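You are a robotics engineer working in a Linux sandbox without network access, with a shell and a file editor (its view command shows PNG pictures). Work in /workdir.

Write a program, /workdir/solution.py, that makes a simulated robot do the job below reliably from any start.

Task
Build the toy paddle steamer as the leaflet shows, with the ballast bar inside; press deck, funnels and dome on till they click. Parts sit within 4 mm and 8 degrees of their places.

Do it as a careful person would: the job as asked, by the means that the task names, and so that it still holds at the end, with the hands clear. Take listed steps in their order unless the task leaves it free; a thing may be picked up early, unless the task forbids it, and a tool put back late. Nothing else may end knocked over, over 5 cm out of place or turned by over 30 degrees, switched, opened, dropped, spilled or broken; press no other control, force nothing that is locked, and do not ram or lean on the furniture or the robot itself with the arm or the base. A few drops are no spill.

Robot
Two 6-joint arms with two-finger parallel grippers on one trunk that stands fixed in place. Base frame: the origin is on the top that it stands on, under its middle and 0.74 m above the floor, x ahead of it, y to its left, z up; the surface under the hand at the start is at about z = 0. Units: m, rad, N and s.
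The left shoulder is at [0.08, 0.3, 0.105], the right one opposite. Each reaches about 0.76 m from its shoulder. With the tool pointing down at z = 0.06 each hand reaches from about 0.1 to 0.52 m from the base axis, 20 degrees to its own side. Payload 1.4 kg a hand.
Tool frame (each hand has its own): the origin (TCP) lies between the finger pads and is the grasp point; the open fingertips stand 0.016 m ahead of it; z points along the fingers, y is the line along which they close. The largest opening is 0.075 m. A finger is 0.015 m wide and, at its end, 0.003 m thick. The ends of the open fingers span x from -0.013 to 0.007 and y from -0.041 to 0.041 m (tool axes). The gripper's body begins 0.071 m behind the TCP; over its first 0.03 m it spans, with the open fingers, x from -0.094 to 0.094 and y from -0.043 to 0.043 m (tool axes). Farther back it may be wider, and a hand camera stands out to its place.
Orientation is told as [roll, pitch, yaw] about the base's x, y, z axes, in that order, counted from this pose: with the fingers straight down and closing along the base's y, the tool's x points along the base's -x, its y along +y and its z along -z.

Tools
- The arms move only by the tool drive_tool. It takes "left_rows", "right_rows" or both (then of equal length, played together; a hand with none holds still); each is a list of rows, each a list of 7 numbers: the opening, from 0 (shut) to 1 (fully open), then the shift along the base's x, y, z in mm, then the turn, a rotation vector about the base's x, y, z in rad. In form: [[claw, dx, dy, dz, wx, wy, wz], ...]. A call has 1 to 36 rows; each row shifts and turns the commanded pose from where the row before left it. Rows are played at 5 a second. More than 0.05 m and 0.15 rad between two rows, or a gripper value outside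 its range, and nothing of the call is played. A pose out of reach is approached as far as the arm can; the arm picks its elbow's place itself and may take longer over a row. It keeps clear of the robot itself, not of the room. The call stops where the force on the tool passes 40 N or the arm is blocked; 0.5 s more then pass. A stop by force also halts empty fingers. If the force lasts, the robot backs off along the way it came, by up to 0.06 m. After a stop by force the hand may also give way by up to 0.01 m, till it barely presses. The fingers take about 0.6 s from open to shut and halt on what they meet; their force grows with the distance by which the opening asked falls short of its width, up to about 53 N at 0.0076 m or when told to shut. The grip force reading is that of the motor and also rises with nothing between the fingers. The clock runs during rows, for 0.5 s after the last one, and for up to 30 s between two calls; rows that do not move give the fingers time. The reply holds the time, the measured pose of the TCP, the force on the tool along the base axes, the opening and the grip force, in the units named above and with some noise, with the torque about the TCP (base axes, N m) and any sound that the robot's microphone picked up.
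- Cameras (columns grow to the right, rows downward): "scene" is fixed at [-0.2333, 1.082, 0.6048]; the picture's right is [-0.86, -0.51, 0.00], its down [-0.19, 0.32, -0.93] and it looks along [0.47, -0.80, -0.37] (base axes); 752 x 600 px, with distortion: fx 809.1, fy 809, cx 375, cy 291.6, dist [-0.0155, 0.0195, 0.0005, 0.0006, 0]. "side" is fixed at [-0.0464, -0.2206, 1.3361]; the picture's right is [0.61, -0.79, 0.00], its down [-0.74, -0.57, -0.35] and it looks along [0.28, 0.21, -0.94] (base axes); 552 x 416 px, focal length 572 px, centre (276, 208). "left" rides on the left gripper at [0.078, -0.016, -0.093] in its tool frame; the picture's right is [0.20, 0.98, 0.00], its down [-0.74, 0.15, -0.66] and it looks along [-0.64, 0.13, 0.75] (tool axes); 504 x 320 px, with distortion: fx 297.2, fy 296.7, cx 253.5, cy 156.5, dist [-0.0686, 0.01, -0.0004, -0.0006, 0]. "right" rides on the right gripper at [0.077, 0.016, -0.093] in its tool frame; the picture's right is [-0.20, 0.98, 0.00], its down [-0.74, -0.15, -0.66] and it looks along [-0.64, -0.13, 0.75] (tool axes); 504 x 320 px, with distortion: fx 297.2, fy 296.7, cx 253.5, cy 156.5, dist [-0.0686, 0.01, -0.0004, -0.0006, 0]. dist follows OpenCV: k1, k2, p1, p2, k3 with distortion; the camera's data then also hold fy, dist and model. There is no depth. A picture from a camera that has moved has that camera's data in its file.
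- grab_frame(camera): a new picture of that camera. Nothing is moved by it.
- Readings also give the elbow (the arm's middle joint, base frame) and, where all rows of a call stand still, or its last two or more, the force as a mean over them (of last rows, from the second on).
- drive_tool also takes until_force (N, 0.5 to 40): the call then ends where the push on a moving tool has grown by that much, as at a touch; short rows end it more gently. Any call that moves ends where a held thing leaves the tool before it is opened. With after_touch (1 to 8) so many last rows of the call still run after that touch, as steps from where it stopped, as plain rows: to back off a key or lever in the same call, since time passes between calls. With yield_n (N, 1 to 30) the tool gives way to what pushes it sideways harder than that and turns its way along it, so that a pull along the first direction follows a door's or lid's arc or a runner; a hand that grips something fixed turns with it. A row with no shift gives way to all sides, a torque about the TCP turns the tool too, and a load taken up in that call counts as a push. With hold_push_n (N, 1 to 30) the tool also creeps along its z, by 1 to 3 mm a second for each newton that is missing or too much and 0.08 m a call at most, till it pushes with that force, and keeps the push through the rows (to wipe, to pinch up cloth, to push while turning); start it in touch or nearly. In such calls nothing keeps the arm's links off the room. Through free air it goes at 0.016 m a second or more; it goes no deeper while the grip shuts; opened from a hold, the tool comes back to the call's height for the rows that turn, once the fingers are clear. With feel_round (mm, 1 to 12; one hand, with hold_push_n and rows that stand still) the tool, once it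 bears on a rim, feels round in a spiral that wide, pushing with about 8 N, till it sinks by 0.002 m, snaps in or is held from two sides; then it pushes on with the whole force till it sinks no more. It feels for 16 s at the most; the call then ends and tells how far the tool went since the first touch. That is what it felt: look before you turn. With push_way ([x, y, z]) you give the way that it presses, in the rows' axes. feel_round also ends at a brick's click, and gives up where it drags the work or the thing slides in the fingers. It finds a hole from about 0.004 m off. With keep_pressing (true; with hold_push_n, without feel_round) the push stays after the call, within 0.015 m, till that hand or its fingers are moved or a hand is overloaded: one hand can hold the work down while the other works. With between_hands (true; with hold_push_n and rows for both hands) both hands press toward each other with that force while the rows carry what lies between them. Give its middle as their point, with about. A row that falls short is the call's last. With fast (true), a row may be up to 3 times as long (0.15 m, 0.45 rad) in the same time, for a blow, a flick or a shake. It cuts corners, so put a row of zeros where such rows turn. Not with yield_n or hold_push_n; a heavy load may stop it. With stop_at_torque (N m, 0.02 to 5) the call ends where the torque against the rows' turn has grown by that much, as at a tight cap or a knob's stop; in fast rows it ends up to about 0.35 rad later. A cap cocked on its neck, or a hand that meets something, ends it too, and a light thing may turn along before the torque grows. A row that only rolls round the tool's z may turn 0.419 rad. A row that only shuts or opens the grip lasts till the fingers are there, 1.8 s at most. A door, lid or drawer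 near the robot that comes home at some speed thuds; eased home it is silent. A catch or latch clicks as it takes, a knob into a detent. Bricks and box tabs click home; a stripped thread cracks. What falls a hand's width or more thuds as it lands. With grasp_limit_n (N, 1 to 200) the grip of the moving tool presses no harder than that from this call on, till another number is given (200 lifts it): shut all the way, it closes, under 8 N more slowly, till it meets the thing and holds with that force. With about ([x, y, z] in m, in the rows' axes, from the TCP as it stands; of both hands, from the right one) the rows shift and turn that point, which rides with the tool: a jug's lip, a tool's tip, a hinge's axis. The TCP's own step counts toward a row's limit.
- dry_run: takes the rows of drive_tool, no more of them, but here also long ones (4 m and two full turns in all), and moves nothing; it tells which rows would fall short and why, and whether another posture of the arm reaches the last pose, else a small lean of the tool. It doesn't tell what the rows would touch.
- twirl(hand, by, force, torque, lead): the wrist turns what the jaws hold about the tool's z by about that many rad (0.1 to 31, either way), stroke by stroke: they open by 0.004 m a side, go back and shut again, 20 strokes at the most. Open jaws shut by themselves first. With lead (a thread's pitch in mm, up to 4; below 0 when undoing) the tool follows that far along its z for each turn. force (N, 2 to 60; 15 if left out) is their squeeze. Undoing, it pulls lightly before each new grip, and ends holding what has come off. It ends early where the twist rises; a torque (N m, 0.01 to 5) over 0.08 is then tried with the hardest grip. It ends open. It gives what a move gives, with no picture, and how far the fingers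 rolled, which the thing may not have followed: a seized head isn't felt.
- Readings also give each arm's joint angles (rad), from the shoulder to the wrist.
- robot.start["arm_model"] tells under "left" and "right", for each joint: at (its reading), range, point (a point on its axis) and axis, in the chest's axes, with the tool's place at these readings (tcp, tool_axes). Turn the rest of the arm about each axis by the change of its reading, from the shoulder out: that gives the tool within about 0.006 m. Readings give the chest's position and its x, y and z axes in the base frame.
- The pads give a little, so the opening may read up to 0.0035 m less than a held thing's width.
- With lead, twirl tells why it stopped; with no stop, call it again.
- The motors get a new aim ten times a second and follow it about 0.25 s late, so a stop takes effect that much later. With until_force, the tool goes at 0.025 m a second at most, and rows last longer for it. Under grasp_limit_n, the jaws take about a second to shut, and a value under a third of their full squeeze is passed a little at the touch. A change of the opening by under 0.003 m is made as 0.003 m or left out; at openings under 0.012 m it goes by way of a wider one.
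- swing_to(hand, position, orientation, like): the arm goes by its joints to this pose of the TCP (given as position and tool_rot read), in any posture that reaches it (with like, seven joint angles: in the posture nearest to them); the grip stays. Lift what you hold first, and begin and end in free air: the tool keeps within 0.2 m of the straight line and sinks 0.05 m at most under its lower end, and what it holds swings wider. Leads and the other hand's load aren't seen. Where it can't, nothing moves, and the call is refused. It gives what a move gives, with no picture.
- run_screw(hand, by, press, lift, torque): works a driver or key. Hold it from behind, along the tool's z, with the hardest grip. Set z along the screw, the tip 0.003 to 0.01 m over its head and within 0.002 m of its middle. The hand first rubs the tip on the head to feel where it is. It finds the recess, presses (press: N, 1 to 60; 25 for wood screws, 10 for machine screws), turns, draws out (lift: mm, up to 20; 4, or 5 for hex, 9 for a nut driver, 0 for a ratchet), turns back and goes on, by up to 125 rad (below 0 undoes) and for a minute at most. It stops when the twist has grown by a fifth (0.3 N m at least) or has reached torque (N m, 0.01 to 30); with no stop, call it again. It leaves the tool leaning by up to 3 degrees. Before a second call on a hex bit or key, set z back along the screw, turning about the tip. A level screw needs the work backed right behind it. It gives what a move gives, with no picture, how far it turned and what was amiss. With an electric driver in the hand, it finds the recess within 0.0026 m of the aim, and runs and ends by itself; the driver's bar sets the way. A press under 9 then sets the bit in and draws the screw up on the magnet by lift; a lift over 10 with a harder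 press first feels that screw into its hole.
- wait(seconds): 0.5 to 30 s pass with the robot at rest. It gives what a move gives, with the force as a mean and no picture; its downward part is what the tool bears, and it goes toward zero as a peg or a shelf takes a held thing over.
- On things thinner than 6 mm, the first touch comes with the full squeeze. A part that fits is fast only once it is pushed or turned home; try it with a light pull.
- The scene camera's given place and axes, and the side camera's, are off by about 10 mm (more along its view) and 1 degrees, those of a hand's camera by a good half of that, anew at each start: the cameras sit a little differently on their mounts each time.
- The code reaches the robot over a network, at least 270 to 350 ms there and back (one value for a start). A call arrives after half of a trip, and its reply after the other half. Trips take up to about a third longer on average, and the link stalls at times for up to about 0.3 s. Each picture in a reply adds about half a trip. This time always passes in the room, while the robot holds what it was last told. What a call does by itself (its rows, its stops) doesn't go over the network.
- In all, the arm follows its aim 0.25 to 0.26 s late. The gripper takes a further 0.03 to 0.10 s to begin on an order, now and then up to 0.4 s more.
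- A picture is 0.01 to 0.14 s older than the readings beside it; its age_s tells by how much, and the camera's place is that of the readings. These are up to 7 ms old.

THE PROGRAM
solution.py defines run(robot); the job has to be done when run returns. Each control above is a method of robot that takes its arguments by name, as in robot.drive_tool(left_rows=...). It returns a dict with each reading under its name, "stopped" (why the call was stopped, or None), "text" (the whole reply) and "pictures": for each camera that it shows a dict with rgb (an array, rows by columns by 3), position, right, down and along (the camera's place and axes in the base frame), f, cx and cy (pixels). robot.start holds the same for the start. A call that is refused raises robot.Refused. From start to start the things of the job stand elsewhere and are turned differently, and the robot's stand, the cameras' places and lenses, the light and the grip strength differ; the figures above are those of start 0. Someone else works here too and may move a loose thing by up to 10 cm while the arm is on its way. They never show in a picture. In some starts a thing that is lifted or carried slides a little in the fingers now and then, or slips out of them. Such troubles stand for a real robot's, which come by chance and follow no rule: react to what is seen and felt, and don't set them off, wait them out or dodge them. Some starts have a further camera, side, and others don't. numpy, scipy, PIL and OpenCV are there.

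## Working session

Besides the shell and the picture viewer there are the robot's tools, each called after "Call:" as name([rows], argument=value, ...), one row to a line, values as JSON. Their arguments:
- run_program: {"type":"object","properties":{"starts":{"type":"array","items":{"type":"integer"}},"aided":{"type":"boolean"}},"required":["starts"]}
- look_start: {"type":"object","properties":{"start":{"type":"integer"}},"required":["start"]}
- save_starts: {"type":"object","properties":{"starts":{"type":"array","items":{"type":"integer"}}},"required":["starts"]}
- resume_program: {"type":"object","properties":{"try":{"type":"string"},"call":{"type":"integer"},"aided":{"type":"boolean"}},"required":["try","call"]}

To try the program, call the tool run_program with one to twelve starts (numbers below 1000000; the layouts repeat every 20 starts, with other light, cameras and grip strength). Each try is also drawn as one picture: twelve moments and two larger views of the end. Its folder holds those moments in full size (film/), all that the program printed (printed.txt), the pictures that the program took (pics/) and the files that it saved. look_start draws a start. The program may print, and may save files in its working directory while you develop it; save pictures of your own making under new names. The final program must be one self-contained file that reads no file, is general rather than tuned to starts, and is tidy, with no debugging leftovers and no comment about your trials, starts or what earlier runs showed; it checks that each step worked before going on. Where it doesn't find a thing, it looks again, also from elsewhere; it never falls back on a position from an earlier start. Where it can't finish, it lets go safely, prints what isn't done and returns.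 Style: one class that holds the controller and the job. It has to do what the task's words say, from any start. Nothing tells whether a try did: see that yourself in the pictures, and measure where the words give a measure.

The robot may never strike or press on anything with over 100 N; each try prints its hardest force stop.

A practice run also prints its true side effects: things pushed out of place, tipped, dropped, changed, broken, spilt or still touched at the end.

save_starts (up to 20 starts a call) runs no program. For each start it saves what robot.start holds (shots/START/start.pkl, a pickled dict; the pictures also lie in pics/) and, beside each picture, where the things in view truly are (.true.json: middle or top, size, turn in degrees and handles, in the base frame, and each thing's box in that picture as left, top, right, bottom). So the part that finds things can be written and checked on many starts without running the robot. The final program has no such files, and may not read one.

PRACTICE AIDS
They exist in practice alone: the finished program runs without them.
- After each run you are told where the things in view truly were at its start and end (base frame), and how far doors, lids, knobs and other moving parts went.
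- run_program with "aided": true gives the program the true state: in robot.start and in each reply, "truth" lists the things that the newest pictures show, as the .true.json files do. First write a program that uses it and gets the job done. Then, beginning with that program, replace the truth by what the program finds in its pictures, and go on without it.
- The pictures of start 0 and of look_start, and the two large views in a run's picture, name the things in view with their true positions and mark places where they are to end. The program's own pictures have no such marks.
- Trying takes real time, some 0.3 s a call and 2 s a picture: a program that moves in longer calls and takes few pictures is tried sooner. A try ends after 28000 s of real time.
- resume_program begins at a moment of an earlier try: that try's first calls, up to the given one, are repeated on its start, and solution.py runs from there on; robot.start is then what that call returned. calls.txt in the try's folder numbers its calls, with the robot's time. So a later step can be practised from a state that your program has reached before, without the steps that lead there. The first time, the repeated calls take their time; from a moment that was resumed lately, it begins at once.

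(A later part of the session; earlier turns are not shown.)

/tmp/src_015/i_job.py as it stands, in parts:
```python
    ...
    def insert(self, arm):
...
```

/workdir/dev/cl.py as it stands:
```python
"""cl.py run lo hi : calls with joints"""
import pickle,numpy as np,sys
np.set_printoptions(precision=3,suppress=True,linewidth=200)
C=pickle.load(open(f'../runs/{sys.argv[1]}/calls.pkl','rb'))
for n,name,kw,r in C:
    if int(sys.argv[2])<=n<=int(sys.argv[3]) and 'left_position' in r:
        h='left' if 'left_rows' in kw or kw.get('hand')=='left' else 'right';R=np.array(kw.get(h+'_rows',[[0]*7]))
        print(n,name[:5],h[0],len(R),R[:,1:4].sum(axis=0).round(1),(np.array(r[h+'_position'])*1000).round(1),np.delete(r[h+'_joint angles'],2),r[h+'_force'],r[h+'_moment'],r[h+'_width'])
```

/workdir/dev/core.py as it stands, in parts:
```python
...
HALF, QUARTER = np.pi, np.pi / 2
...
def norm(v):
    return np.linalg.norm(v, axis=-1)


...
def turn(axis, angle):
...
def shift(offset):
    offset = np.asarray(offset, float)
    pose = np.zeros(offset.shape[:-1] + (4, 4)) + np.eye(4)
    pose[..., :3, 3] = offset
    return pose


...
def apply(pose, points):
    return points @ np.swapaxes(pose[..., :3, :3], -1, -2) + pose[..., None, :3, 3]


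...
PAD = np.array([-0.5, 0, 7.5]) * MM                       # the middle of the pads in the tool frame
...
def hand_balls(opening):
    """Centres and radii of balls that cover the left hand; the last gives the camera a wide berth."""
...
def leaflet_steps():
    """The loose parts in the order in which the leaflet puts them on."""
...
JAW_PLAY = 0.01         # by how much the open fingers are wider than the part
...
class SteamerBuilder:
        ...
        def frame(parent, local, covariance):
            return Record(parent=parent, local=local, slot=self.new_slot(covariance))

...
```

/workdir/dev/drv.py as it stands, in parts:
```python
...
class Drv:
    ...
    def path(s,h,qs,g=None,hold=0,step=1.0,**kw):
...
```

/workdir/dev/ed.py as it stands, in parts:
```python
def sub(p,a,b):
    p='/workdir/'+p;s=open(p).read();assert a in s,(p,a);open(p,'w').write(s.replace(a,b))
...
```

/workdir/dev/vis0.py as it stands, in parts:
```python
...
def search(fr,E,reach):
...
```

View /workdir/v/a.png

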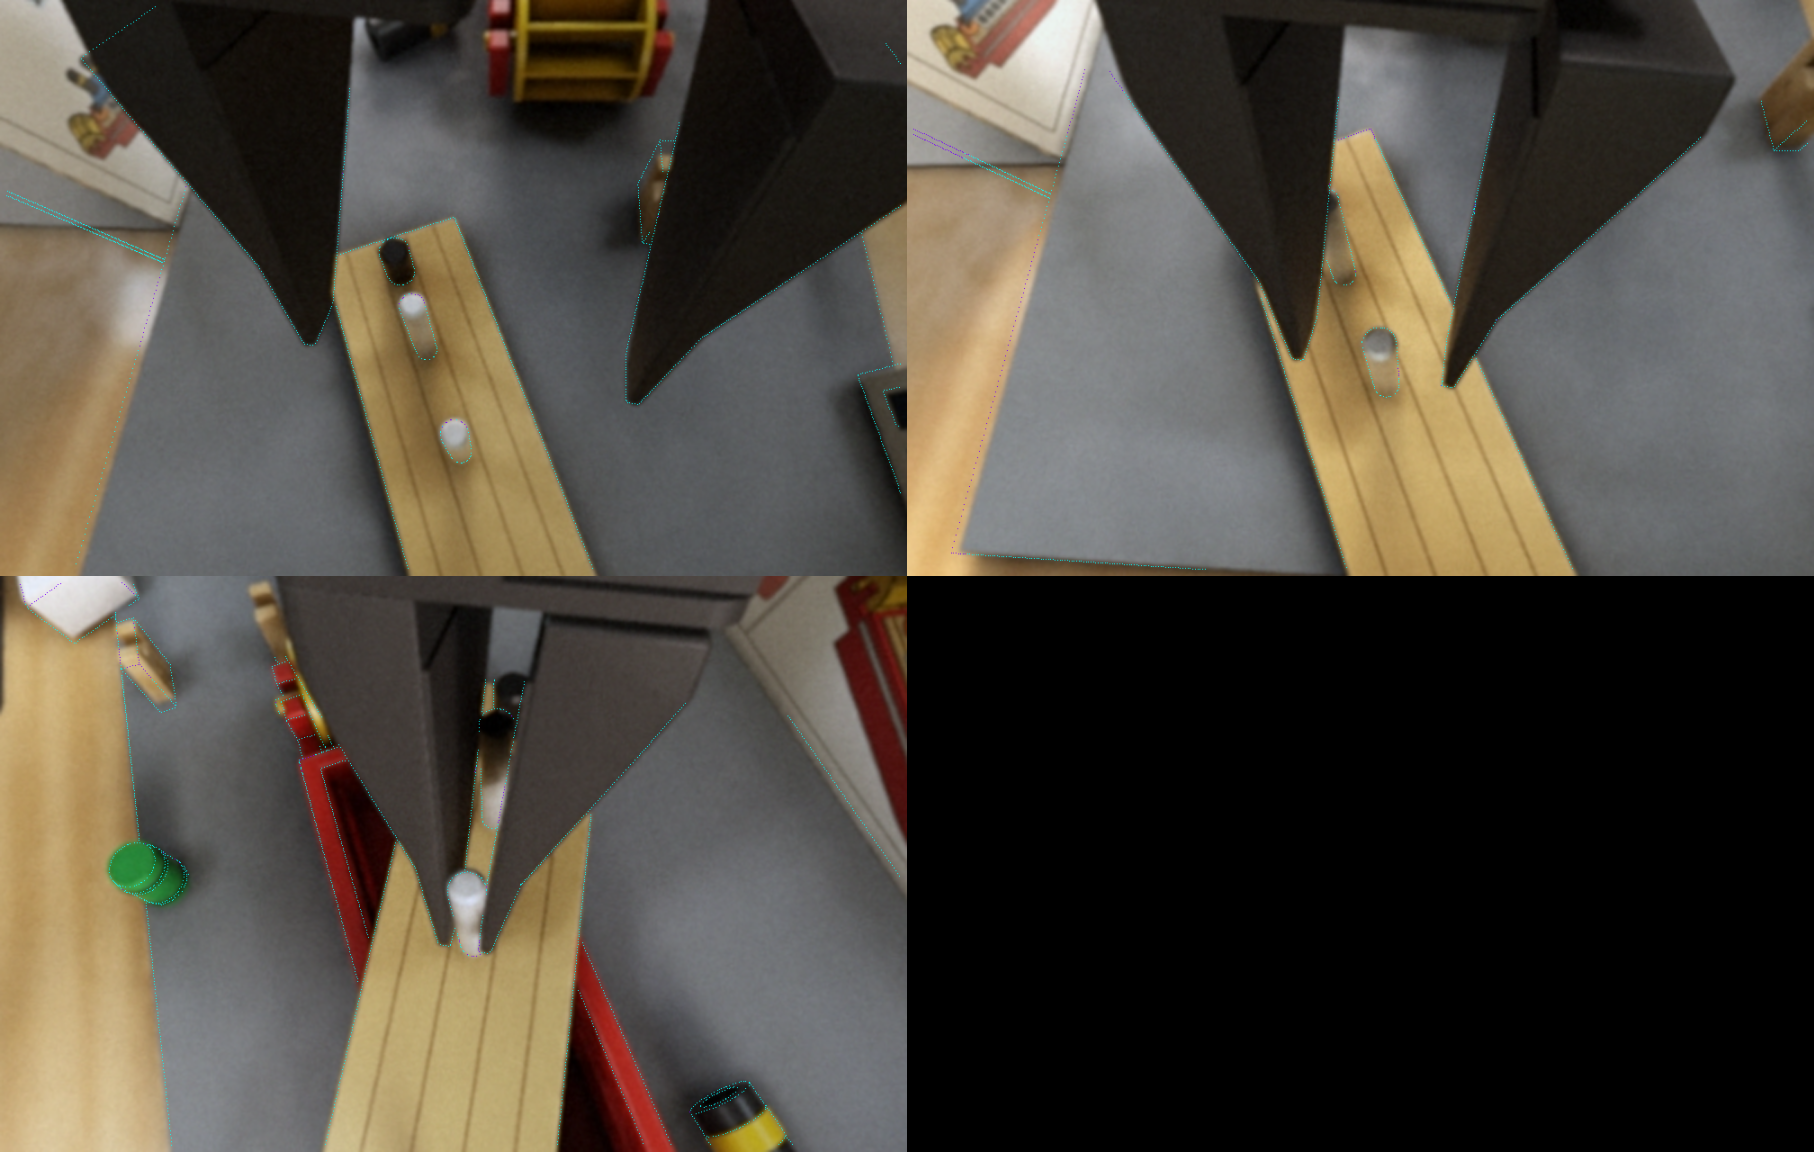

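```bash
cd /workdir; cat src/c_kit.py
```

```text
# ---------------------------------------------------------------------------------------------
# The kit: what each part looks like, how it may lie, where it is gripped and where it belongs
# ---------------------------------------------------------------------------------------------

UPRIGHT, UPSIDE_DOWN = np.eye(4), turn(X, HALF)
ON_SIDE, ON_OTHER_SIDE = turn(X, QUARTER), turn(X, -QUARTER)
ROUND = turn(Z, np.arange(24) * np.pi / 12)
ROUND_EITHER_WAY = np.vstack([ROUND, ROUND @ UPSIDE_DOWN])
BOARD_TOP = 0.009
BOARD_HALF = np.array([0.15, 0.36])
LEDGES = BOARD_TOP + np.array([9, 39, 73]) * MM     # about the heights of the boat's floor, deck and roof


def grip(centre, width, closing=UPRIGHT, short=0.0, cost=0.0, seats=True):
    """The jaws close along the y axis of `closing`, with the pads `short` mm before `centre`.

    `seats` is false for a grip that only serves to move the part to a better spot.
    """
    return Record(frame=shift(np.multiply(centre, MM)) @ closing, width=width * MM,
                  short=short * MM, cost=cost, seats=seats)


def item(name, shape, rests=(UPRIGHT,), usual=1, twins=(UPRIGHT,), tips_from=(), grips=(), carrier=None,
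         seat=(0, 0, 0), mouths=(0,), play=1.3, slant=None, weight=0.1, covers=None, pressed_at=None,
         sight=0.35, stand=None, bare=None):
    """One thing of the job.

    rests: the ways it can lie, of which the first `usual` are looked for first
    twins: the turns that leave it looking the same
    tips_from: slanted ways to put it down, from which it tips upright by itself
    carrier, seat: the part that takes it, and its place there
    mouths: the heights above its seat at which it has to find its way into a fit
    play: how far off to the side it may be there
    slant: for a part that goes into a pocket corner first, its slopes along x and y on the way in
    weight: in N
    covers: the part that it shuts in
    pressed_at: for a part that has to click, where one of two fingertips can press it down
    sight: the highest slope (its sine) at which the camera should look while the part is put on
    stand: the holder in which it is handed out
    bare: its shape once it is out of a holder that hides some of it
    """
    return Record(name=name, shape=shape, rests=np.array(rests), usual=usual, twins=np.array(twins),
                  tips_from=tips_from, grips=grips, carrier=carrier, seat=shift(np.multiply(seat, MM)),
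                  mouths=np.multiply(mouths, MM), play=play * MM, slant=slant, weight=weight,
                  covers=covers, sight=sight, stand=stand, in_stand=bool(stand), bare=bare or shape,
                  clicks=pressed_at is not None, pressed_at=np.multiply(pressed_at or 0, MM),
                  members=[name], grasps=None, tried_grasps=[], clicked=False, presses=0, tries=0)


def grasps_of(part, askew):
    """All the ways to hold a part: poses of the tool in its frame, with widths and costs.

    With `askew`, there are also some whose jaws are not square to it, to get it out of a tight spot.
    """
    own = cKDTree(part.shape.points)
    ways = (turn(Y, np.arange(36) * HALF / 18)[:, None] @ turn(Z, [0, HALF])).reshape(-1, 4, 4)
    found = []
    for hold in part.grips:
        centres, radii = hand_balls(hold.width + 0.002)
        for short, cost in [(0, 0), (0.0025, 0.15), (0.005, 0.8)]:
            tools = hold.frame @ ways @ shift(-PAD - [0, 0, hold.short + short])
            free = (own.query(apply(tools, centres))[0] > radii).all(axis=1)
            found += [(tool, hold.width, hold.cost + cost, hold.seats) for tool in tools[free]]
    if askew:
        found += [(tool @ skew, width + 0.002, cost + 1, False) for tool, width, cost, _ in found
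                  for skew in shift(PAD) @ turn(X, [-0.22, 0.22]) @ shift(-PAD)]
    tools, widths, costs, seats = map(np.array, zip(*found))
    return Record(tools=tools, widths=widths, costs=costs, seats=seats)


def foot_of(part, pose):
    """The corners of a part that are lowest in that pose."""
    heights = apply(pose, part.shape.corners)[:, 2]
    return part.shape.corners[heights < heights.min() + MM]


def backed_off(part, tool):
    """A grasp drawn back along the fingers till their tips are well clear of the part."""
    return tool @ shift([0, 0, apply(inverse(tool), part.shape.corners)[:, 2].min() - TIP[2] - 0.015])


def leaflet_steps():
    """The loose parts in the order in which the leaflet puts them on."""
    along_x, along_z = turn(Z, QUARTER), ON_SIDE

    ballast = item(
        "ballast bar", solid((STEEL, box(29.1, 9.1, 7.95))), [UPRIGHT, ON_SIDE], 2,
        twins=[UPRIGHT] + [turn(axis, HALF) for axis in (X, Y, Z)], tips_from=[turn(X, 0.44)],
        grips=[grip((0, 0, 0), 20, short=1), grip((0, 0, 0), 60, along_x, cost=0.5, seats=False),
               grip((0, 0, 0), 16, along_z, seats=False)]
        + [grip((x, 0, 0), width, closing, short=1, cost=2, seats=False)
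           for x in (-13, 13) for width, closing in [(20, UPRIGHT), (16, along_z)]],
        carrier="hull", seat=(0, 0, 13.8), mouths=[7.5], slant=(0.07, 0.2), weight=1.5)

    wheel = item(
        "paddle wheel",
        solid((YELLOW, rod(24, 23, 26)), (YELLOW, rod(24, -26, -23)), (YELLOW, rod(4, -39.7, 39.7)),
              (BULK, rod(21, -23, 23))),
        [ON_SIDE, turn(X, 0.6)], twins=ROUND_EITHER_WAY,
        grips=[grip((0, 0, 0), 52, along_z, short=17), grip((0, 0, 24), 48, cost=1)],
        carrier="hull", seat=(-124.1, 0, 33.5), mouths=[33, 13.2], play=1.5,
        stand=solid(*[(WOOD, box(15, (side * 28.5, side * 37), (0, 31))) for side in (1, -1)]))
    wheel.seat = wheel.seat @ ON_SIDE

    deck = item(
        "deck",
        solid((WOOD, box(86, 29, (0, 11))), (BLACK, peg(5.7, 11, 31.7, -69.2)),
              (WHITE, peg(3.9, 11, 61.2, -34)), (WHITE, peg(3.9, 11, 61.2, 6)),
              (WHITE, peg(3.9, 11, 24.1, 74.2))),
        [UPRIGHT, ON_SIDE, ON_OTHER_SIDE, *turn(X, [2.05, -2.05])],
        grips=[grip((6, 0, 40), 7.8, closing) for closing in ROUND[:12:2]]
        + [grip((0, 0, 5.5), 58, short=2.5, cost=1)],
        carrier="hull", seat=(0, 0, 29), mouths=[9], slant=(0.035, 0.13), weight=0.5,
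        covers="ballast bar", pressed_at=(6, 15, 11))

    lifebuoy = item(
        "lifebuoy", ring_solid(ORANGE, 11.6, 5.1), twins=ROUND_EITHER_WAY,
        grips=[grip((0, 0, 0), 33.4, short=0.7)], carrier="deck", seat=(-69.2, 0, 16.1), mouths=[19])

    barrel = item(
        "barrel",
        solid((GREEN, lathe([(9.4, 0), (10.35, 4.4), (10.35, 21.6), (9.4, 26)])),
              (BLACK, rod(10.55, 4.9, 6.9)), (BLACK, rod(10.55, 19.1, 21.1)),
              (HOLE, rod(4.4, -0.05, 5))), [UPRIGHT, ON_SIDE, UPSIDE_DOWN], 2, ROUND,
        grips=[grip((0, 0, 14), 20.4), grip((0, 0, 20), 20.4, cost=0.3)],
        carrier="deck", seat=(74.2, 0, 11), mouths=[12.5], sight=-0.4)

    cabin = item(
        "cabin",
        solid((WHITE, box(52, 23, (0, 27.8))), *[(HOLE, rod(4.3, -0.05, 27.85, x)) for x in (-39, 1)],
              *[(BLACK, box((x - 6.4, x + 6.4), 23.2, (7.8, 19.6))) for x in range(-38, 39, 19)]),
        [UPRIGHT, ON_SIDE, ON_OTHER_SIDE], tips_from=turn(X, [0.85, -0.85]),
        grips=[grip((0, 0, 14), 46), grip((0, 0, 14), 28, along_z)]
        + [grip((x, 0, 14), 46, cost=0.7) for x in (-25, 25)]
        + [grip((x, 0, 14), 46, cost=2, seats=False) for x in (-40, 40)],
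        carrier="deck", seat=(5, 0, 11), mouths=[49.5])

    roof = item(
        "roof",
        solid((BLUE, box(55, 26, (0, 9))), *[(HOLE, rod(4.25, -0.05, 9.05, x)) for x in (-39, 1)],
              (BLUE, np.vstack([box((29.1, 42.9), 6.9, (9, 19.3)), box((30.6, 41.4), 5.4, (20.8,))]))),
        [UPRIGHT, turn(Y, -3.0)], tips_from=turn(Y, [1.2, -1.2, 1.35, -1.35]),
        grips=[grip((0, 0, 4.5), 52)] + [grip((x, 0, 4.5), 52, cost=0.7) for x in (-25, 25)],
        carrier="deck", seat=(5, 0, 39), mouths=[21.5], covers="cabin",
        stand=solid((WOOD, box(48, 18, (0, 9.5)))))

    funnel = solid((BLACK, rod(10.9, 0, 43.8)), (YELLOW, rod(11.05, 26.8, 36)),
                   (HOLE, rod(4.2, -0.05, 5)), (HOLE, rod(6.9, 38, 43.85)))
    funnels = [item(name, funnel, [ON_SIDE, UPRIGHT, UPSIDE_DOWN], 1, ROUND,
                    grips=[grip((0, 0, 24), 22), grip((0, 0, 33), 22, cost=0.2)],
                    carrier="deck", seat=(x, 0, 48), mouths=[12.5], covers="roof",
                    pressed_at=(0, 7.5, 43.8))
               for name, x in [("rear funnel", -34), ("front funnel", 6)]]

    wheelhouse = item(
        "wheelhouse",
        solid((WHITE, box(15.9, 15.9, (0, 29.8))), (WHITE, peg(3.9, 29.8, 37.8)),
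              (BLACK, box(11, 16.1, (17.3, 26.1))), (BLACK, box(16.1, 11, (17.3, 26.1))),
              (HOLE, box(7.5, 7.5, (-0.05, 5)))), [UPRIGHT, ON_SIDE, turn(X, 2.6)], twins=ROUND[::6],
        grips=[grip((0, 0, 16), 32)], carrier="roof", seat=(36, 0, 9), mouths=[11.5])

    dome = item(
        "dome",
        solid((RED, lathe([(18.9, 0), (18.9, 8.2), (13.5, 13), (7, 16.1), (1, 18.3)])),
              (HOLE, rod(4.3, -0.05, 5))),
        [UPRIGHT, UPSIDE_DOWN, turn(X, 2.8), ON_SIDE], twins=ROUND,
        grips=[grip((0, 0, 5), 38, short=0.8)],
        carrier="wheelhouse", seat=(0, 0, 30), mouths=[7.5], pressed_at=(0, 7, 16))

    pole = [(BLUE, rod(3.7, 0, 52.6)), (BLUE, rod(7.7, 52.6, 65.6)),
            (YELLOW, lathe([(6, 65.6), (6, 75.1), (3, 79.8)]))]
    mast = item(
        "mast", solid(*pole, (BULK, rod(4.2, -0.3, 15.4))), [UPRIGHT, turn(X, QUARTER - 0.075)], twins=ROUND,
        grips=[grip((0, 0, 59), 15.4)], carrier="hull", seat=(118, 0, 37.7), mouths=[18], play=0.5,
        stand=solid((WOOD, rod(10, 0, 15.4))), bare=solid(*pole))

    return [ballast, wheel, deck, lifebuoy, barrel, cabin, roof, *funnels, wheelhouse, dome, mast]
```

```bash
cd /workdir; sed -n 255,320p src/a_geo.py; grep -n "def deck" -A32 src/b_parts.py
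```

```text
def straight(start, end, stride):
    """Poses along a straight line, at most `stride` apart and closer together near its end."""
    whole = steps_between(np.array([start, end]))[0]
    length = max(norm(whole[:3]), 0.2 * norm(whole[3:]), 1e-6)
    left = [0.0]
    while left[-1] < length:
        left.append(left[-1] + min(stride, 0.0015 + left[-1]))
    poses = motion(np.outer(1 - np.array(left[-2::-1]) / left[-1], whole))
    return shift(start[:3, 3]) @ poses @ shift(-start[:3, 3]) @ start


def read_tool(reply, hand):
    pose = shift(reply[hand + "_position"])
    pose[:3, :3] = Rotation.from_euler("xyz", reply[hand + "_tool_rot"]).as_matrix()
    return pose @ FINGERS_DOWN


def read_joints(reply, hand):
    """The joint angles; they and the tool's turn are told coarsely, its position finely."""
    side, tool = SIDES[hand], read_tool(reply, hand)
    q = 0.3 * backward(side, tool) + 0.7 * np.delete(reply[hand + "_joint angles"], 2)
    return q + np.linalg.pinv(tool_jacobian(side, q)) @ (tool - forward(side, q))[:3, 3]


def read_camera(picture):
    pose = shift(picture["position"])
    axes = np.c_[picture["right"], picture["down"], picture["along"]]
    pose[:3, :3] = Rotation.from_matrix(axes).as_matrix()
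    return pose


@lru_cache(maxsize=64)
def hand_balls(opening):
    """Centres and radii of balls that cover the left hand; the last gives the camera a wide berth."""
    balls = []
    for z, thickness, margin, count in [(12.2, 2.7, 0, 4), (8.5, 3.4, 0, 4), (4, 4.2, 0, 5),
                                        (-2, 5.3, 0, 5), (-9, 6.6, 0.5, 5), (-18, 9.4, 1, 5),
                                        (-30, 14.4, 1.5, 5), (-45, 20.6, 2, 4), (-62, 27, 2, 4)]:
        radius = thickness / 2
        rear = -6.8 - 0.89 * (13.5 - z)
        for x in np.linspace(rear + radius, 5.9 - radius, count):
            y = opening / 2 / MM + radius + margin
            balls += [(x, side * y, z, radius + margin) for side in (1, -1)]
    balls += [(-81, side * (opening / 2 / MM + 14), -62, 15) for side in (1, -1)]
    balls += [(x, y, -88, 24) for x in (-76, -44, -12) for y in (-25, 0, 25)]
    balls += [(-44, 0, -125, 42), (-44, 0, -195, 65), (35, 0, -115, 20), (78, -16, -93, 15), (78, 0, -100, 36)]
    balls = np.array(balls) * MM
    return balls[:, :3], balls[:, 3]
```

```bash
cd /workdir/dev; export OMP_NUM_THREADS=1; cat > /tmp/g.py <<'E'
import sys; sys.path.insert(0,'/workdir/dev')
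from core import *
import time
print(PAD,JAW_PLAY)
ways = (turn(Y, np.arange(36) * HALF / 18)[:, None] @ turn(Z, [0, HALF])).reshape(-1, 4, 4)
for part in leaflet_steps():
    own = cKDTree(part.shape.points)
    for hold in part.grips:
        out=[]
        for plays,m in [((0.002,),0),((0.002,0.014,0.026),0),((0.002,0.014,0.03),0.002)]:
            n=0;nd=0
            for short in (0,.0025,.005):
                tools = hold.frame @ ways @ shift(-PAD - [0, 0, hold.short + short])
                free=np.ones(len(tools),bool)
                for p in plays:
                    c,r=hand_balls(hold.width+p)
                    free&=(own.query(apply(tools,c))[0]>r+(m if p>.003 else 0)).all(axis=1)
                n+=free.sum(); nd+=(free&(tools[:,2,2]<-.8)).sum()
            out.append((n,nd))
        if len(set(out))>1:print(part.name,hold.width,np.round(hold.frame[:3,1],2),out)
E
python /tmp/g.py; grep -h "plan deck" ../runs/02[3-9]_*/log.txt ../runs/030*/log.txt | awk '{print $4,$6,$7,$9,$11}' | sort | uniq -c | sort -k3 | awk '{printf "%s; ",$0}' | tr -s ' '
```

```text
[-0.0005  0.      0.0075] 0.01
deck 0.0078 [0. 1. 0.] [(np.int64(93), np.int64(42)), (np.int64(93), np.int64(42)), (np.int64(90), np.int64(42))]
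deck 0.0078 [-0.5   0.87  0.  ] [(np.int64(70), np.int64(38)), (np.int64(59), np.int64(32)), (np.int64(59), np.int64(32))]
deck 0.0078 [-0.87  0.5   0.  ] [(np.int64(112), np.int64(42)), (np.int64(110), np.int64(42)), (np.int64(72), np.int64(36))]
deck 0.0078 [-1.  0.  0.] [(np.int64(124), np.int64(42)), (np.int64(124), np.int64(42)), (np.int64(122), np.int64(42))]
deck 0.0078 [-0.87 -0.5   0.  ] [(np.int64(112), np.int64(42)), (np.int64(110), np.int64(42)), (np.int64(74), np.int64(36))]
deck 0.0078 [-0.5  -0.87  0.  ] [(np.int64(69), np.int64(37)), (np.int64(59), np.int64(32)), (np.int64(59), np.int64(32))]
deck 0.058 [0. 1. 0.] [(np.int64(167), np.int64(42)), (np.int64(167), np.int64(42)), (np.int64(160), np.int64(42))]
cabin 0.046 [0. 1. 0.] [(np.int64(194), np.int64(42)), (np.int64(194), np.int64(42)), (np.int64(192), np.int64(42))]
cabin 0.046 [0. 1. 0.] [(np.int64(194), np.int64(42)), (np.int64(194), np.int64(42)), (np.int64(192), np.int64(42))]
roof 0.052000000000000005 [0. 1. 0.] [(np.int64(202), np.int64(42)), (np.int64(202), np.int64(42)), (np.int64(198), np.int64(42))]
roof 0.052000000000000005 [0. 1. 0.] [(np.int64(202), np.int64(42)), (np.int64(202), np.int64(42)), (np.int64(198), np.int64(42))]
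 12 left 0.00 w8 0 None; 3 left 0.00 w8 1 None; 2 left 0.00 w8 2 None; 1 left 0.01 w8 0 None; 2 left 0.04 w8 0 None; 1 left 0.05 w8 10 None; 1 left 0.05 w8 11 None; 1 left 0.06 w8 11 None; 1 left 0.06 w8 12 None; 1 left 0.06 w8 13 None; 1 left 0.07 w8 0 None; 1 left 0.11 w8 10 None; 1 left 0.12 w8 9 None; 3 left 0.13 w8 0 None; 2 left 0.13 w8 10 None; 2 left 0.14 w8 0 None; 1 left 0.15 w8 0 None; 1 left 0.16 w8 0 None; 1 left 0.16 w8 10 None; 2 left 0.17 w8 0 None; 1 left 0.18 w8 0 None; 1 left 0.19 w8 0 None; 1 left 0.22 w8 5 None; 1 left 0.31 w8 9 None; 1 left 0.32 w8 10 None; 1 left 0.33 w8 10 None; 1 left 0.34 w8 10 None; 1 left 0.35 w8 9 None; 1 left 0.36 w8 1 None; 1 left 0.37 w8 10 None; 1 left 0.38 w8 10 None; 1 left 0.39 w8 10 None; 2 left 0.39 w8 20 None; 1 left 0.42 w8 20 None; 1 left 0.43 w8 20 None; 1 left 0.44 w8 9 None; 1 left 0.52 w8 10 None; 1 left 0.52 w8 20 None; 1 left 0.53 w8 10 None; 1 left 0.54 w8 10 None; 1 left 0.75 w8 10 None; 1 left 0.75 w8 9 None; 1 left 0.83 w8 10 None; 1 left 0.85 w8 10 None; 1 left 1.22 w8 20 None; 8 left 1.23 w8 20 None; 2 left 14.95 w60 16 (array([226.8,; 2 left 16.27 w60 16 (array([226.8,; 2 right 17.48 w10 12 (array([393.4,; 1 right 2.31 w8 49 None; 1 left 6.45 w8 0 (array([269.3,; 1 left 6.90 w8 8 (array([269.3,; 1 RuntimeError('no can get the ; 
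```

```bash
cd /workdir/dev; export OMP_NUM_THREADS=1; python - <<'E'
from ed import *
sub('src/c_kit.py','''        centres, radii = hand_balls(hold.width + 0.002)
''','''        closing = [hand_balls(hold.width + play) for play in (0.032, 0.017, 0.002)]
        centres, radii = map(np.concatenate, zip(*closing))
''')
E
sh mk.sh; cat pl2.py; python pl2.py deck $(cd ../runs; ls -d 029* 030*) 2>&1 | cut -c1-200
```

```text
"""chain of plans: pl2.py part run ..."""
from lk import *
import re
np.set_printoptions(precision=2,suppress=True,linewidth=170)
name=sys.argv[1]
for run in sys.argv[2:]:
    for m in list(re.finditer(r'plan (%s[a-z ]*) #(\d+)(?:x(\d+))?'%name,open(f'../runs/{run}/log.txt').read()))[:2]:
        n=int(m[2])-int(m[3] or 1);b=state(run,'plan_%d'%n);p=b.by[name];b.make_room_for=lambda arm:0;b.robot.dry_run=lambda **k:dict(text='');o=''
        for _ in range(4):
            r=b.plan(p);T=b.pose_of(p)@r.tool;to=(b.seat_of(p) if r.stop is None else r.stop)
            o+=' | %s %.1f tilt %.0f->%.0f'%(r.arm.hand[0],r.cost,180-tilt(T),180-tilt(to@r.tool))
            if r.stop is None:
                r.arm.load,r.arm.hold,r.arm.opening=p,inverse(r.tool),r.width;S=b.pose_of(p.carrier)@b.handiest(r.arm,p.carrier,p.seat[None])@r.tool
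                o+=' sight %.2f q %s'%(S[2,:3]@r.arm.camera.local[:3,2],b.readings_for(r.arm,S));break
            o+=' stop t%.0f'%tilt(r.stop);b.put(p,None,r.stop,LYING_FLAT)
        print(run[-3:],n,o)
123 158  | l 0.4 tilt 0->0 sight -0.75 q [0.83 0.44 1.42 1.3  1.59 1.83]
124 385  | l 0.0 tilt 0->0 sight -0.75 q [ 0.85  0.27  1.65  1.18  1.58 -0.76]
125 156  | l 1.2 tilt 20->20 sight -0.49 q [0.92 0.61 1.16 1.04 1.7  0.36]
126 158  | l 1.4 tilt 9->10 sight -0.63 q [ 0.9   0.59  1.21  1.35  1.47 -0.72]
126 232  | l 0.8 tilt 10->10 sight -0.63 q [ 0.89  0.58  1.21  1.31  1.55 -0.21]
127 176  | l 0.1 tilt 12->10 sight -0.85 q [ 0.95  0.41  1.5   1.21  1.76 -1.71]
128 160  | l 0.3 tilt 0->0 sight -0.76 q [0.81 0.5  1.33 1.3  1.55 1.37]
129 155  | l 0.0 tilt 0->0 sight -0.75 q [ 0.87  0.39  1.49  1.21  1.53 -1.7 ]
130 154  | l 0.0 tilt 2->0 sight -0.75 q [0.49 0.31 1.61 1.16 1.56 0.48]
131 157  | l 0.6 tilt 10->10 sight -0.63 q [ 1.03  0.64  1.09  1.29  1.4  -1.  ]
132 193  | l 0.1 tilt 11->10 sight -0.85 q [ 1.11  0.29  1.66  1.13  1.77 -1.48]
132 235  | l 0.2 tilt 5->10 sight -0.63 q [ 0.9   0.29  1.61  1.    1.58 -0.12]
133 149  | l 0.4 tilt 10->10 sight -0.85 q [0.5  0.48 1.42 1.32 1.44 0.98]
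141 172  | l 0.2 tilt 10->10 sight -0.85 q [ 0.85 -0.    2.02  1.13  1.71 -1.76]
142 160  | l 0.0 tilt 0->0 sight -0.75 q [ 0.98  0.28  1.64  1.18  1.55 -1.6 ]
142 221  | l 0.0 tilt 0->0 sight -0.75 q [ 0.99  0.28  1.64  1.18  1.55 -1.61]
143 181  | l 0.4 tilt 0->0 sight -0.75 q [0.83 0.43 1.43 1.3  1.59 1.85]
146 152  | l 1.5 tilt 10->10 sight -0.63 q [ 0.91  0.59  1.21  1.36  1.47 -0.71]
146 227  | l 0.8 tilt 10->10 sight -0.63 q [ 0.9   0.58  1.22  1.32  1.55 -0.21]
150 159  | l 0.0 tilt 1->0 sight -0.75 q [0.49 0.3  1.61 1.15 1.55 0.48]
152 157  | l 0.2 tilt 10->10 sight -0.85 q [ 1.1   0.29  1.67  1.13  1.77 -1.5 ]
153 151  | l 0.4 tilt 1->0 sight -0.75 q [0.57 0.4  1.5  1.23 1.58 1.05]
154 194  | l 0.2 tilt 0->0 sight -0.75 q [0.65 0.42 1.45 1.25 1.58 1.73]
155 160  | l 1.2 tilt 20->20 sight -0.49 q [0.9  0.62 1.15 1.05 1.67 0.36]
156 157  | l 0.4 tilt 9->10 sight -0.85 q [0.36 0.42 1.51 1.32 1.43 0.91]
157 160  | l 0.1 tilt 0->0 sight -0.75 q [0.83 0.49 1.35 1.27 1.55 1.39]
158 162  | l 0.4 tilt 10->10 sight -0.63 q [0.73 0.43 1.42 1.19 1.71 1.22]
159 156  | l 0.2 tilt 0->0 sight -0.75 q [ 1.02  0.45  1.42  1.28  1.5  -1.57]
```

```bash
cd /workdir/dev; export OMP_NUM_THREADS=1; cat > gl.py <<'E'
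"""glides that end far off or with much force: gl.py glob"""
import sys,glob,re,numpy as np
for f in sorted(glob.glob('../runs/%s_*/log.txt'%sys.argv[1])):
    ctx=''
    for l in open(f):
        if '> ' in l: ctx=l.strip()[2:].split('#')[0]
        if '> mount' in l: part=ctx
        m=re.search(r'glide (\w+) #(\d+)\S* miss \[(.*?)\] F\[(.*?)\]',l)
        if m:
            e=np.array(m[3].split(),float);F=np.array(m[4].split(),float)
            if (np.linalg.norm(e[:3])>5 and np.linalg.norm(F)>8) and 'edge_in' not in ctx: print(f[8:20],part,'|',ctx,m[2],e[:3],F)
E
python gl.py '0[23][04-9]' | grep -v "^020"| cut -c1-150; python elb.py '030' | tail -20; for r in ../runs/030*; do echo -n "$(basename $r | cut -c10-) taps $(grep -c 'sink.*False' $r/log.txt) ph $(grep -c '> press_home' $r/log.txt) mounts $(grep -c '> mount' $r/log.txt); "; done
```

```text
024_start80/ mount front funnel  | pick_up front funnel  454 [ 9.5 -2.6 -0.2] [-10.2   2.2  -3.1]
024_start87/ mount roof  | let_go right  425 [-1.3 -1.4 -5.7] [6.  6.7 1.7]
024_start87/ mount front funnel  | enter right 0.0125  663 [ 1.3 -4.2 -3.3] [ 1.4  8.5 -0.5]
024_start89/ mount front funnel  | pick_up front funnel  417 [ 0.  -6.2  0.5] [11.6 -3.5  1.3]
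025_start92/ mount mast  | set_down right  739 [-1.6  0.5 10.3] [-3.4  3.8 13.1]
025_start95/ mount deck  | pick_up deck  381 [-8.3 -5.5 -9.6] [10.5  5.7  2.2]
025_start95/ mount deck  | pick_up deck  382 [-2.8 -4.8 11.8] [-5.4 -5.1  4.3]
025_start95/ mount deck  | set_down right  519 [-2.8 16.9 25.9] [-4.4  2.9  7.9]
025_start95/ mount deck  | pick_up deck  560 [-1.5 -4.2 12.7] [ 1.5 -5.1 10.2]
025_start98/ mount rear funnel  | pick_up rear funnel  455 [-1.  -2.9 -4.1] [12.2 -2.5  0.9]
025_start98/ mount dome  | let_go right  679 [6.8 9.4 1.7] [-8.5 -8.3 -8.6]
026_start110 mount rear funnel  | pick_up rear funnel  703 [ 1.9 -7.9  0.4] [  2.9 -10.5   1.7]
026_start110 mount wheelhouse  | enter right 0.0115  953 [1.  5.6 2.1] [-5.1 -6.2 -2.6]
026_start116 mount roof  | enter left 0.0215  446 [-0.  -0.3  8.7] [ 3.7 -2.5 12. ]
026_start116 mount roof  | enter left 0.0215  459 [-0.2 -0.9  8.8] [ 3.5 -2.3 11.5]
026_start116 mount roof  | enter left 0.0215  482 [-0.1 -0.   8.7] [ 3.7 -2.4 11.8]
026_start116 mount roof  | enter left 0.0215  506 [0.5 0.2 8.6] [ 3.5 -2.9 11.7]
026_start116 mount roof  | enter left 0.0215  726 [ 0.5 -0.5  8.6] [ 1.7 -2.8 11.9]
026_start116 mount roof  | enter left 0.0215  749 [0.4 0.1 9. ] [ 4.7 -2.6 11.7]
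026_start116 mount roof  | enter left 0.0215  771 [0.6 0.  9.2] [ 3.6 -2.6 11.5]
026_start116 mount roof  | enter left 0.0215  820 [ 1.  -0.5  8.5] [ 3.7 -4.1 11.4]
029_start126 mount deck  | pick_up deck  163 [ 1.9 -0.6 10.1] [ 0.8 -4.3  8.7]
029_start128 mount rear funnel  | pick_up rear funnel  432 [-2.7 -2.8 14.9] [ 1.7 -3.7 10.3]
029_start129 mount roof  | let_go right  377 [-3.5  0.  -3.6] [6.3 9.2 3.3]
029_start129 mount front funnel  | pick_up front funnel  441 [-2.5 -0.5 -4.4] [ 7.8 -2.2 -1.2]
029_start130 mount roof  | let_go right  464 [ 9.8  8.3 -1.1] [-6.6 -7.2 -3.9]
029_start133 mount cabin  | enter left 0.0495  379 [-0.3 -0.6  9. ] [0.6 1.4 8.9]
029_start141 mount lifebuoy  | pick_up lifebuoy  224 [ 4.6  2.1 -1.3] [-2.5  9.5 -0.9]
030_start146 mount deck  | pick_up deck  157 [ 2.1 -1.2 10.7] [ 0.5 -6.2 10.4]
030_start150 mount lifebuoy  | pick_up lifebuoy  248 [-1.5  4.3 -4.5] [-7.1 11.5 -2.6]
030_start150 mount wheelhouse  | enter right 0.0115  710 [-4.8  3.5  3.9] [ 7.5 10.6  4.5]
030_start150 mount wheelhouse  | let_go right  753 [10.5 17.5 -0.1] [-8.  -7.  -4.1]
030_start152 mount rear funnel  | pick_up rear funnel  444 [ 0.1  1.8 -4.9] [ 7.4 -5.8  0. ]
030_start153 mount rear funnel  | let_go right  534 [-3.8  3.6  0.2] [-10.8  -3.7  -3.7]
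030_start154 mount roof  | let_go right  428 [1.9 5.1 0.6] [-8.1 -8.5 -6.9]
030_start158 mount lifebuoy  | let_go right  251 [ 4.2  4.7 -1.3] [ -5.2 -12.6  -4.9]
030_start158 mount roof  | let_go right  447 [5.7 9.7 1.8] [-7.  -5.8 -5.5]
1.1 1.4 40 calls 22.0 exc 0
1.4 1.8 43 calls 18.0 exc 0
1.8 3 31 calls 23.0 exc 1
0.53 110 False wheelhouse 030_start150 640 
0.75 22 False lifebuoy 030_start158 226 
0.78 43 True roof 030_start150 385 .0215 RuntimeError('the boat is not where it was')
0.81 43 False lifebuoy 030_start153 211 
0.84 17 False cabin 030_start155 307 
0.90 24 False roof 030_start150 450 
0.91 16 False lifebuoy 030_start154 252 
0.94 32 False roof 030_start154 393 
0.94 23 False roof 030_start153 444 
0.94 33 False roof 030_start158 411 
0.98 29 False roof 030_start156 372 
0.98 9 False dome 030_start156 629 
0.99 15 False dome 030_start158 632 
1.00 12 False rear funnel 030_start156 456 
1.02 21 False lifebuoy 030_start143 241 
1.02 17 False lifebuoy 030_start142 280 
1.04 15 False wheelhouse 030_start153 724 
142 taps 16 ph 0 mounts 15; 143 taps 18 ph 0 mounts 16; 146 taps 14 ph 0 mounts 17; 150 taps 16 ph 0 mounts 15; 152 taps 13 ph 0 mounts 13; 153 taps 19 ph 1 mounts 15; 154 taps 12 ph 0 mounts 13; 155 taps 11 ph 0 mounts 14; 156 taps 11 ph 0 mounts 14; 157 taps 15 ph 0 mounts 13; 158 taps 10 ph 0 mounts 14; 159 taps 11 ph 0 mounts 14; 
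```

```bash
cd /workdir/dev; export OMP_NUM_THREADS=1; awk '/> mount wheelhouse/{f=1} /> mount dome/{f=0} f' ../runs/030_start150/log.txt | grep -v "look" | cut -c1-170; python pl2.py wheelhouse 030_start150 029_start130 030_start156 030_start153; grep -n "STOP_COST =" ../src/*
```

```text
> mount wheelhouse #620 t=1230
 > locate wheelhouse #620 t=1230
   recognise wheelhouse #626 0.89:117@319,-177 0.51:9@308,-166 0.53:5@307,-187 0.49:-7@330,-170
  examine wheelhouse #626x6 True [ 320.4 -176.3   28. ] y42 t0 truth [ 320. -177.   28.] y-138 t0 est-true [ 0.4  0.7 -0. ]
 plan wheelhouse #627 right cost 1.28 w32 tilt 20 stop None
 > pick_up wheelhouse #627 t=1239
  glide right #630 miss [ 1.3  0.3  0.8 -0.  -7.2  3.7] F[-5.6 -1.5 -2.7] w57.6
  glide right #631 miss [ 1.  -2.6 -0.  -0.5 -0.3 -6.3] F[ 0.4 -1.7  3.1] w57.6
  line_up right 0.001 #636x4 miss [ 0.  -0.6  0.3 12.5 10.6  1.8]
  set_opening right 0 #637 F[ 0.1 -0.8 -0.4] w31.5 g51
  glide right #638 miss [-0.1  0.3 -0.8 -1.7 -0.8  2.2] F[ 1.2  0.2 -4.4] w31.5
 > carry right roof #638 t=1262
   > fall_in_step right #639 t=1267
 > enter right 0.0115 #640 t=1268
  glide right #647 miss [-2.5  1.5 -3.  -9.1  1.9  2.2] F[ 6.4 11.   4.9] w31.5
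  line_up right #651x4 miss [ -0.2   0.4  -0.8 -11.7  -9.3   1.9]
  line_up right #656x4 miss [ 1.9  2.1  3.  -1.4 14.1  3.9]
  line_up right #663x6 miss [ 1.9  1.9  1.  -4.4 31.6  1.2]
  sink right 0.1155 #667x3 False left 4.9 F[0.3 1.8 5.6] w31.5
  foot_error wheelhouse #668 [-1.7  0.6  1.4] turn [-41.   -6.3   0.6] truth [344. 102. 117.] y-89 t2 est-true [-0.6  0.6 -0.4]
  line_up right 0.002 #670x2 miss [1.5 1.8 0.1 9.3 5.7 1.6]
  glide right #672 miss [-1.3  1.   1.1 -0.5 -3.2  0.2] F[ 6.7 10.4  3.2] w31.5
  line_up right #677x5 miss [ 2.   2.7  3.2 -4.1 27.1 -2.8]
  line_up right #679 miss [  2.3   3.    3.6 -11.5  18.6   3.2]
  line_up right #688x8 miss [  2.    1.4  -0.  -32.   27.1  -0.2]
  line_up right #695x6 miss [  3.5   4.2   4.7 -20.3   9.6   1.8]
  line_up right #697 miss [  2.8   4.2   1.7 -23.   12.2   0.6]
  sink right 0.1155 #701x3 False left 3.5 F[2.8 3.1 7.1] w31.5
  foot_error wheelhouse #702 [-1.9  3.9  0.9] turn [-17.5 -23.5   0. ] truth [347. 104. 117.] y-89 t1 est-true [-1.2 -0.4 -0.8]
  line_up right 0.002 #708x6 miss [ 0.7  0.9  1.1 12.8 -8.4  0.1]
  glide right #710 miss [ -4.8   3.5   3.9   5.5 -10.3   5.1] F[ 7.5 10.6  4.5] w31.5
  line_up right #718x8 miss [ 0.3  0.  -1.4 -6.8  3.8 -2.2]
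  line_up right #724x5 miss [ 1.8  1.8  1.7 -9.7 24.8  0.3]
  line_up right #729x4 miss [  1.    1.3   2.2 -10.2  22.1  -0.2]
  line_up right #736x6 miss [ 1.5  2.   3.  -9.9 16.1  0.9]
  line_up right #743x6 miss [ 1.8  1.   2.1 -6.3 26.7 -0. ]
  sink right 0.1154 #746x2 True left -6.9 F[ -6.6 -10.1  -4.3] w31.5
  sink right 0.108 #749x2 False left 0.1 F[-5.8 -9.3  0.7] w31.5
  foot_error wheelhouse #750 [-0.7  0.1  1.4] turn [-47.7 -21.4  -5. ] truth [344. 102. 106.] y-89 t2 est-true [-1.4  1.  -1.3]
 > let_go right #750 t=1441
  set_opening right 0.0415 #752 F[5.2 6.9 4. ] w41.5 g0
  glide right #753 miss [ 10.5  17.5  -0.1  64.  -41.7  -1.5] F[-8.  -7.  -4.1] w41.5
 inspect wheelhouse right #758x5 None off [-0.4 -1.   2.6] 40 [341.8 103.  107. ] y-91 t0 truth [343. 102. 105.] y-90 t0 est-true [-1.2  1.   2. ]
150 626  | r 1.3 tilt 20->20 sight -0.49 q [ 0.99  0.73  0.87  1.16  1.39 -0.58]
130 622  | r 1.2 tilt 20->20 sight -0.49 q [ 0.99  0.73  0.87  1.14  1.41 -0.55]
130 701  | l 1.1 tilt 31->30 sight -0.98 q [ 0.27 -0.01  2.06  0.86  1.06  1.85]
156 570  | l 0.4 tilt 10->10 sight -0.63 q [ 0.64  0.28  1.53  1.21  1.42 -0.87]
153 684  | r 5.7 tilt 26->40 stop t0 | r 1.2 tilt 20->20 sight -0.49 q [ 0.87  0.57  1.13  1.14  1.36 -0.64]
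153 712  | r 1.2 tilt 20->20 sight -0.49 q [ 0.87  0.57  1.13  1.14  1.36 -0.64]
../src/e_filter.py:26:STOP_COST = 4.0         # what the planner charges for putting a part down on the way
```

```bash
cd /workdir/dev; export OMP_NUM_THREADS=1; cat elb.py; python cl.py 030_start150 639 668 | cut -c1-150; sed -n '/enter right 0.0115 #640/,/sink/p' ../runs/030_start150/log.txt | grep look | cut -c1-200
```

```text
import re,glob,collections,pickle,sys
import numpy as np
R=[]
for f in sorted(glob.glob('/workdir/runs/%s*/log.txt'%sys.argv[1])):
    try:C={c[0]:c for c in pickle.load(open(f.replace('log.txt','calls.pkl'),'rb'))}
    except Exception:continue
    L=open(f).read().split('\n');part=None
    for i,l in enumerate(L):
        m=re.match(r' *> pick_up (.*) #',l)
        if m:part=m[1]
        m=re.match(r' > enter (\w+) .*#(\d+)',l)
        if m:
            j=i+1
            while j<len(L)-1 and L[j].startswith('  '):j+=1
            seg=L[i:j];ns=[int(x) for s in seg for x in re.findall(r'#(\d+)',s)];n=max(ns)
            exc=[s for s in seg if 'EXC' in s]
            qs=[np.delete(C[k][3][m[1]+'_joint angles'],2) for k in range(int(m[2]),n+1) if k in C and m[1]+'_joint angles' in C[k][3]]
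            if qs:R.append((np.median(qs,axis=0)[2],n-int(m[2]),bool(exc and 'shifted' not in exc[0] and 'held thing' not in exc[0]),part,f.split('/')[3],int(m[2]),exc[0][-50:] if exc else ''))
R.sort()
for lo,hi in zip([0,.65,.75,.85,.95,1.1,1.4,1.8],[.65,.75,.85,.95,1.1,1.4,1.8,3]):
    r=[x for x in R if lo<=x[0]<hi]
    if r:print(lo,hi,len(r),'calls',np.mean([x[1] for x in r]).round(),'exc',sum(x[2] for x in r))
for x in R:
    if x[0]<1.05:print('%.2f'%x[0],*x[1:])
639 drive r 21 [  9.8 291.6  82.4] [340.6 135.1 169.9] [ 0.988  0.89   0.375  1.407  1.393 -0.578] [-4.3, -6.6, -4.4] [0.3, -0.27, -0.11] 0.0315
640 swing r 1 [0 0 0] [340.5 135.3 170.1] [ 0.988  0.89   0.374  1.407  1.393 -0.578] [-3.2, -6.5, -3.0] [0.33, -0.26, -0.11] 0.0315
642 drive r 11 [-50.4  19.7  35.1] [278.1 146.8 179.4] [ 1.11   0.693  0.7    1.262  1.431 -0.471] [3.6, 9.0, 4.8] [-0.04, 0.06, 0.17] 0.0315
644 drive r 11 [ 95.4 -18.2 -30.3] [374.5 127.2 172.6] [ 0.923  0.935  0.291  1.403  1.374 -0.635] [-1.4, -2.3, 0.9] [-0.01, -0.07, -0.1] 0.0315
646 drive r 12 [-34.2  12.2  -8.1] [340.8 139.4 168.5] [ 0.991  0.906  0.354  1.401  1.393 -0.576] [0.5, 0.2, 2.0] [0.01, 0.01, 0.12] 0.0315
647 drive r 7 [ 17.2 -21.8  31.4] [355.1 119.7 171.3] [ 0.944  0.817  0.51   1.347  1.379 -0.62 ] [6.4, 11.0, 4.9] [-0.06, 0.01, -0.12] 0.0315
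648 drive r 8 [ -0.2  -3.2 -64.3] [357.  116.4 133.5] [ 0.934  0.887  0.517  1.361  1.37  -0.611] [-4.1, -3.4, -1.7] [0.0, -0.1, 0.05] 0.0315
649 drive r 5 [ 3.9  7.1 16.5] [359.2 120.6 133.6] [ 0.937  0.892  0.511  1.346  1.372 -0.611] [1.6, 3.7, 0.8] [-0.04, 0.01, -0.03] 0.0315
650 drive r 4 [-1.7 -0.9 -1.5] [358.4 119.7 131. ] [ 0.937  0.892  0.52   1.347  1.372 -0.611] [-2.3, -2.3, -3.0] [0.01, -0.03, -0.01] 0.0315
651 drive r 4 [-0.8 -0.9 -2.6] [358.1 119.1 132.3] [ 0.937  0.892  0.513  1.353  1.375 -0.611] [-0.9, -1.1, -0.6] [-0.03, 0.02, 0.03] 0.0315
653 drive r 5 [-19.5   1.9  19.4] [346.1 119.7 139. ] [ 0.955  0.869  0.527  1.367  1.368 -0.599] [7.6, 7.3, 3.2] [-0.04, -0.13, 0.04] 0.0315
654 drive r 4 [  7.2  -2.  -11.5] [349.2 120.3 135.8] [ 0.949  0.871  0.538  1.354  1.367 -0.602] [-1.9, -4.1, -4.4] [0.03, -0.09, 0.01] 0.0315
655 drive r 5 [-0.1  6.  -2.1] [348.2 121.8 138. ] [ 0.949  0.871  0.529  1.356  1.356 -0.602] [0.9, 1.0, -0.2] [-0.09, -0.04, 0.07] 0.0315
656 drive r 4 [ 2.2 -3.9  1.1] [348.1 122.1 138.2] [ 0.948  0.871  0.529  1.354  1.351 -0.604] [0.0, 0.5, -0.2] [-0.02, 0.0, -0.03] 0.0315
658 drive r 5 [-6.9 -2.7 -1.2] [346.  120.3 137.7] [ 0.953  0.871  0.529  1.365  1.363 -0.593] [2.5, 1.4, 0.1] [0.07, -0.05, 0.14] 0.0315
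659 drive r 4 [4.7 1.2 0.9] [346.4 120.2 137.9] [ 0.949  0.871  0.529  1.365  1.354 -0.597] [-0.9, -2.2, -1.5] [0.05, -0.03, 0.04] 0.0315
660 drive r 4 [ 0.4 -0.1  0.2] [345.7 120.8 137.5] [ 0.949  0.871  0.532  1.361  1.347 -0.595] [5.7, 5.7, 3.3] [-0.06, 0.0, -0.02] 0.0315
661 drive r 4 [-0.7  0.6 -0.4] [346.4 122.3 138.4] [ 0.948  0.871  0.527  1.358  1.342 -0.597] [-3.2, -4.9, -3.3] [0.07, -0.06, 0.0] 0.0315
662 drive r 4 [0.7 1.5 0.9] [344.2 120.3 137.8] [ 0.949  0.871  0.529  1.368  1.342 -0.595] [3.1, 5.0, 2.2] [-0.08, 0.06, 0.02] 0.0315
663 drive r 4 [-2.2 -2.  -0.7] [346.  121.5 136.5] [ 0.948  0.871  0.536  1.356  1.342 -0.597] [-2.7, -4.7, -3.7] [0.06, -0.05, 0.02] 0.0315
665 drive r 4 [  2.2   2.1 -21.3] [345.6 120.8 129.1] [ 0.948  0.887  0.532  1.365  1.34  -0.597] [-4.6, -6.9, -2.3] [-0.02, -0.02, 0.04] 0.0315
666 drive r 4 [-0.4 -0.9 -9.1] [346.6 120.6 128.2] [ 0.944  0.892  0.525  1.368  1.34  -0.599] [-6.8, -9.0, -1.2] [-0.02, -0.07, 0.05] 0.0315
667 drive r 4 [ 1.  -0.2 -4. ] [346.3 120.7 128.4] [ 0.946  0.892  0.525  1.367  1.34  -0.597] [0.3, 1.8, 5.6] [-0.19, 0.05, -0.03] 0.0315
  look right #641 !hull:0.10/2/59 roof:0.60/2/57 !funnel:0.02/0/81 wheelh:0.74/1/187 | inhand [ 0.2  0.1 -0. ] [10.4  8.7 -7. ] off [-22.7  -9.5  58.1] 100
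  look right #643 hull:0.62/8/111 deck:0.67/2/8 !cabin:0.35/1/26 roof:0.55/4/61 funnel:0.91/19/74 funnel:0.88/0/138 wheelh:0.79/1/180 | inhand [0.2 0.1 0. ] [ 9.6  8.6 -6.6] off [-25.9 -51.   60. ] 80
  look right #645 hull:0.77/2/51 roof:0.58/20/46 !funnel:0.07/0/33 !funnel:0.10/3/123 wheelh:0.81/2/188 | inhand [ 0.2  0.1 -0. ] [11.4  9.5 -7.4] off [-17.3  22.5  60.6] 145
  look right #652 hull:0.71/14/72 roof:0.78/9/111 funnel:0.56/0/23 !funnel:0.37/3/28 wheelh:0.88/1/184 | inhand [ 0.2  0.1 -0. ] [10.5 10.7 -5.2] off [ 0.1 12.  15.1] 13
  look right #657 hull:0.93/3/69 roof:0.83/3/106 funnel:0.64/1/48 funnel:0.42/0/22 wheelh:0.89/1/183 | inhand [ 0.2  0.1 -0.1] [ 9.8  9.7 -5.1] off [-3.1  4.3 20.2] 17
  look right #664 hull:0.94/1/64 roof:0.86/2/105 funnel:0.68/0/42 funnel:0.50/0/28 wheelh:0.88/1/184 | inhand [ 0.2  0.1 -0.1] [ 8.9  7.4 -5. ] off [-2.5  1.7 20. ] 31
```

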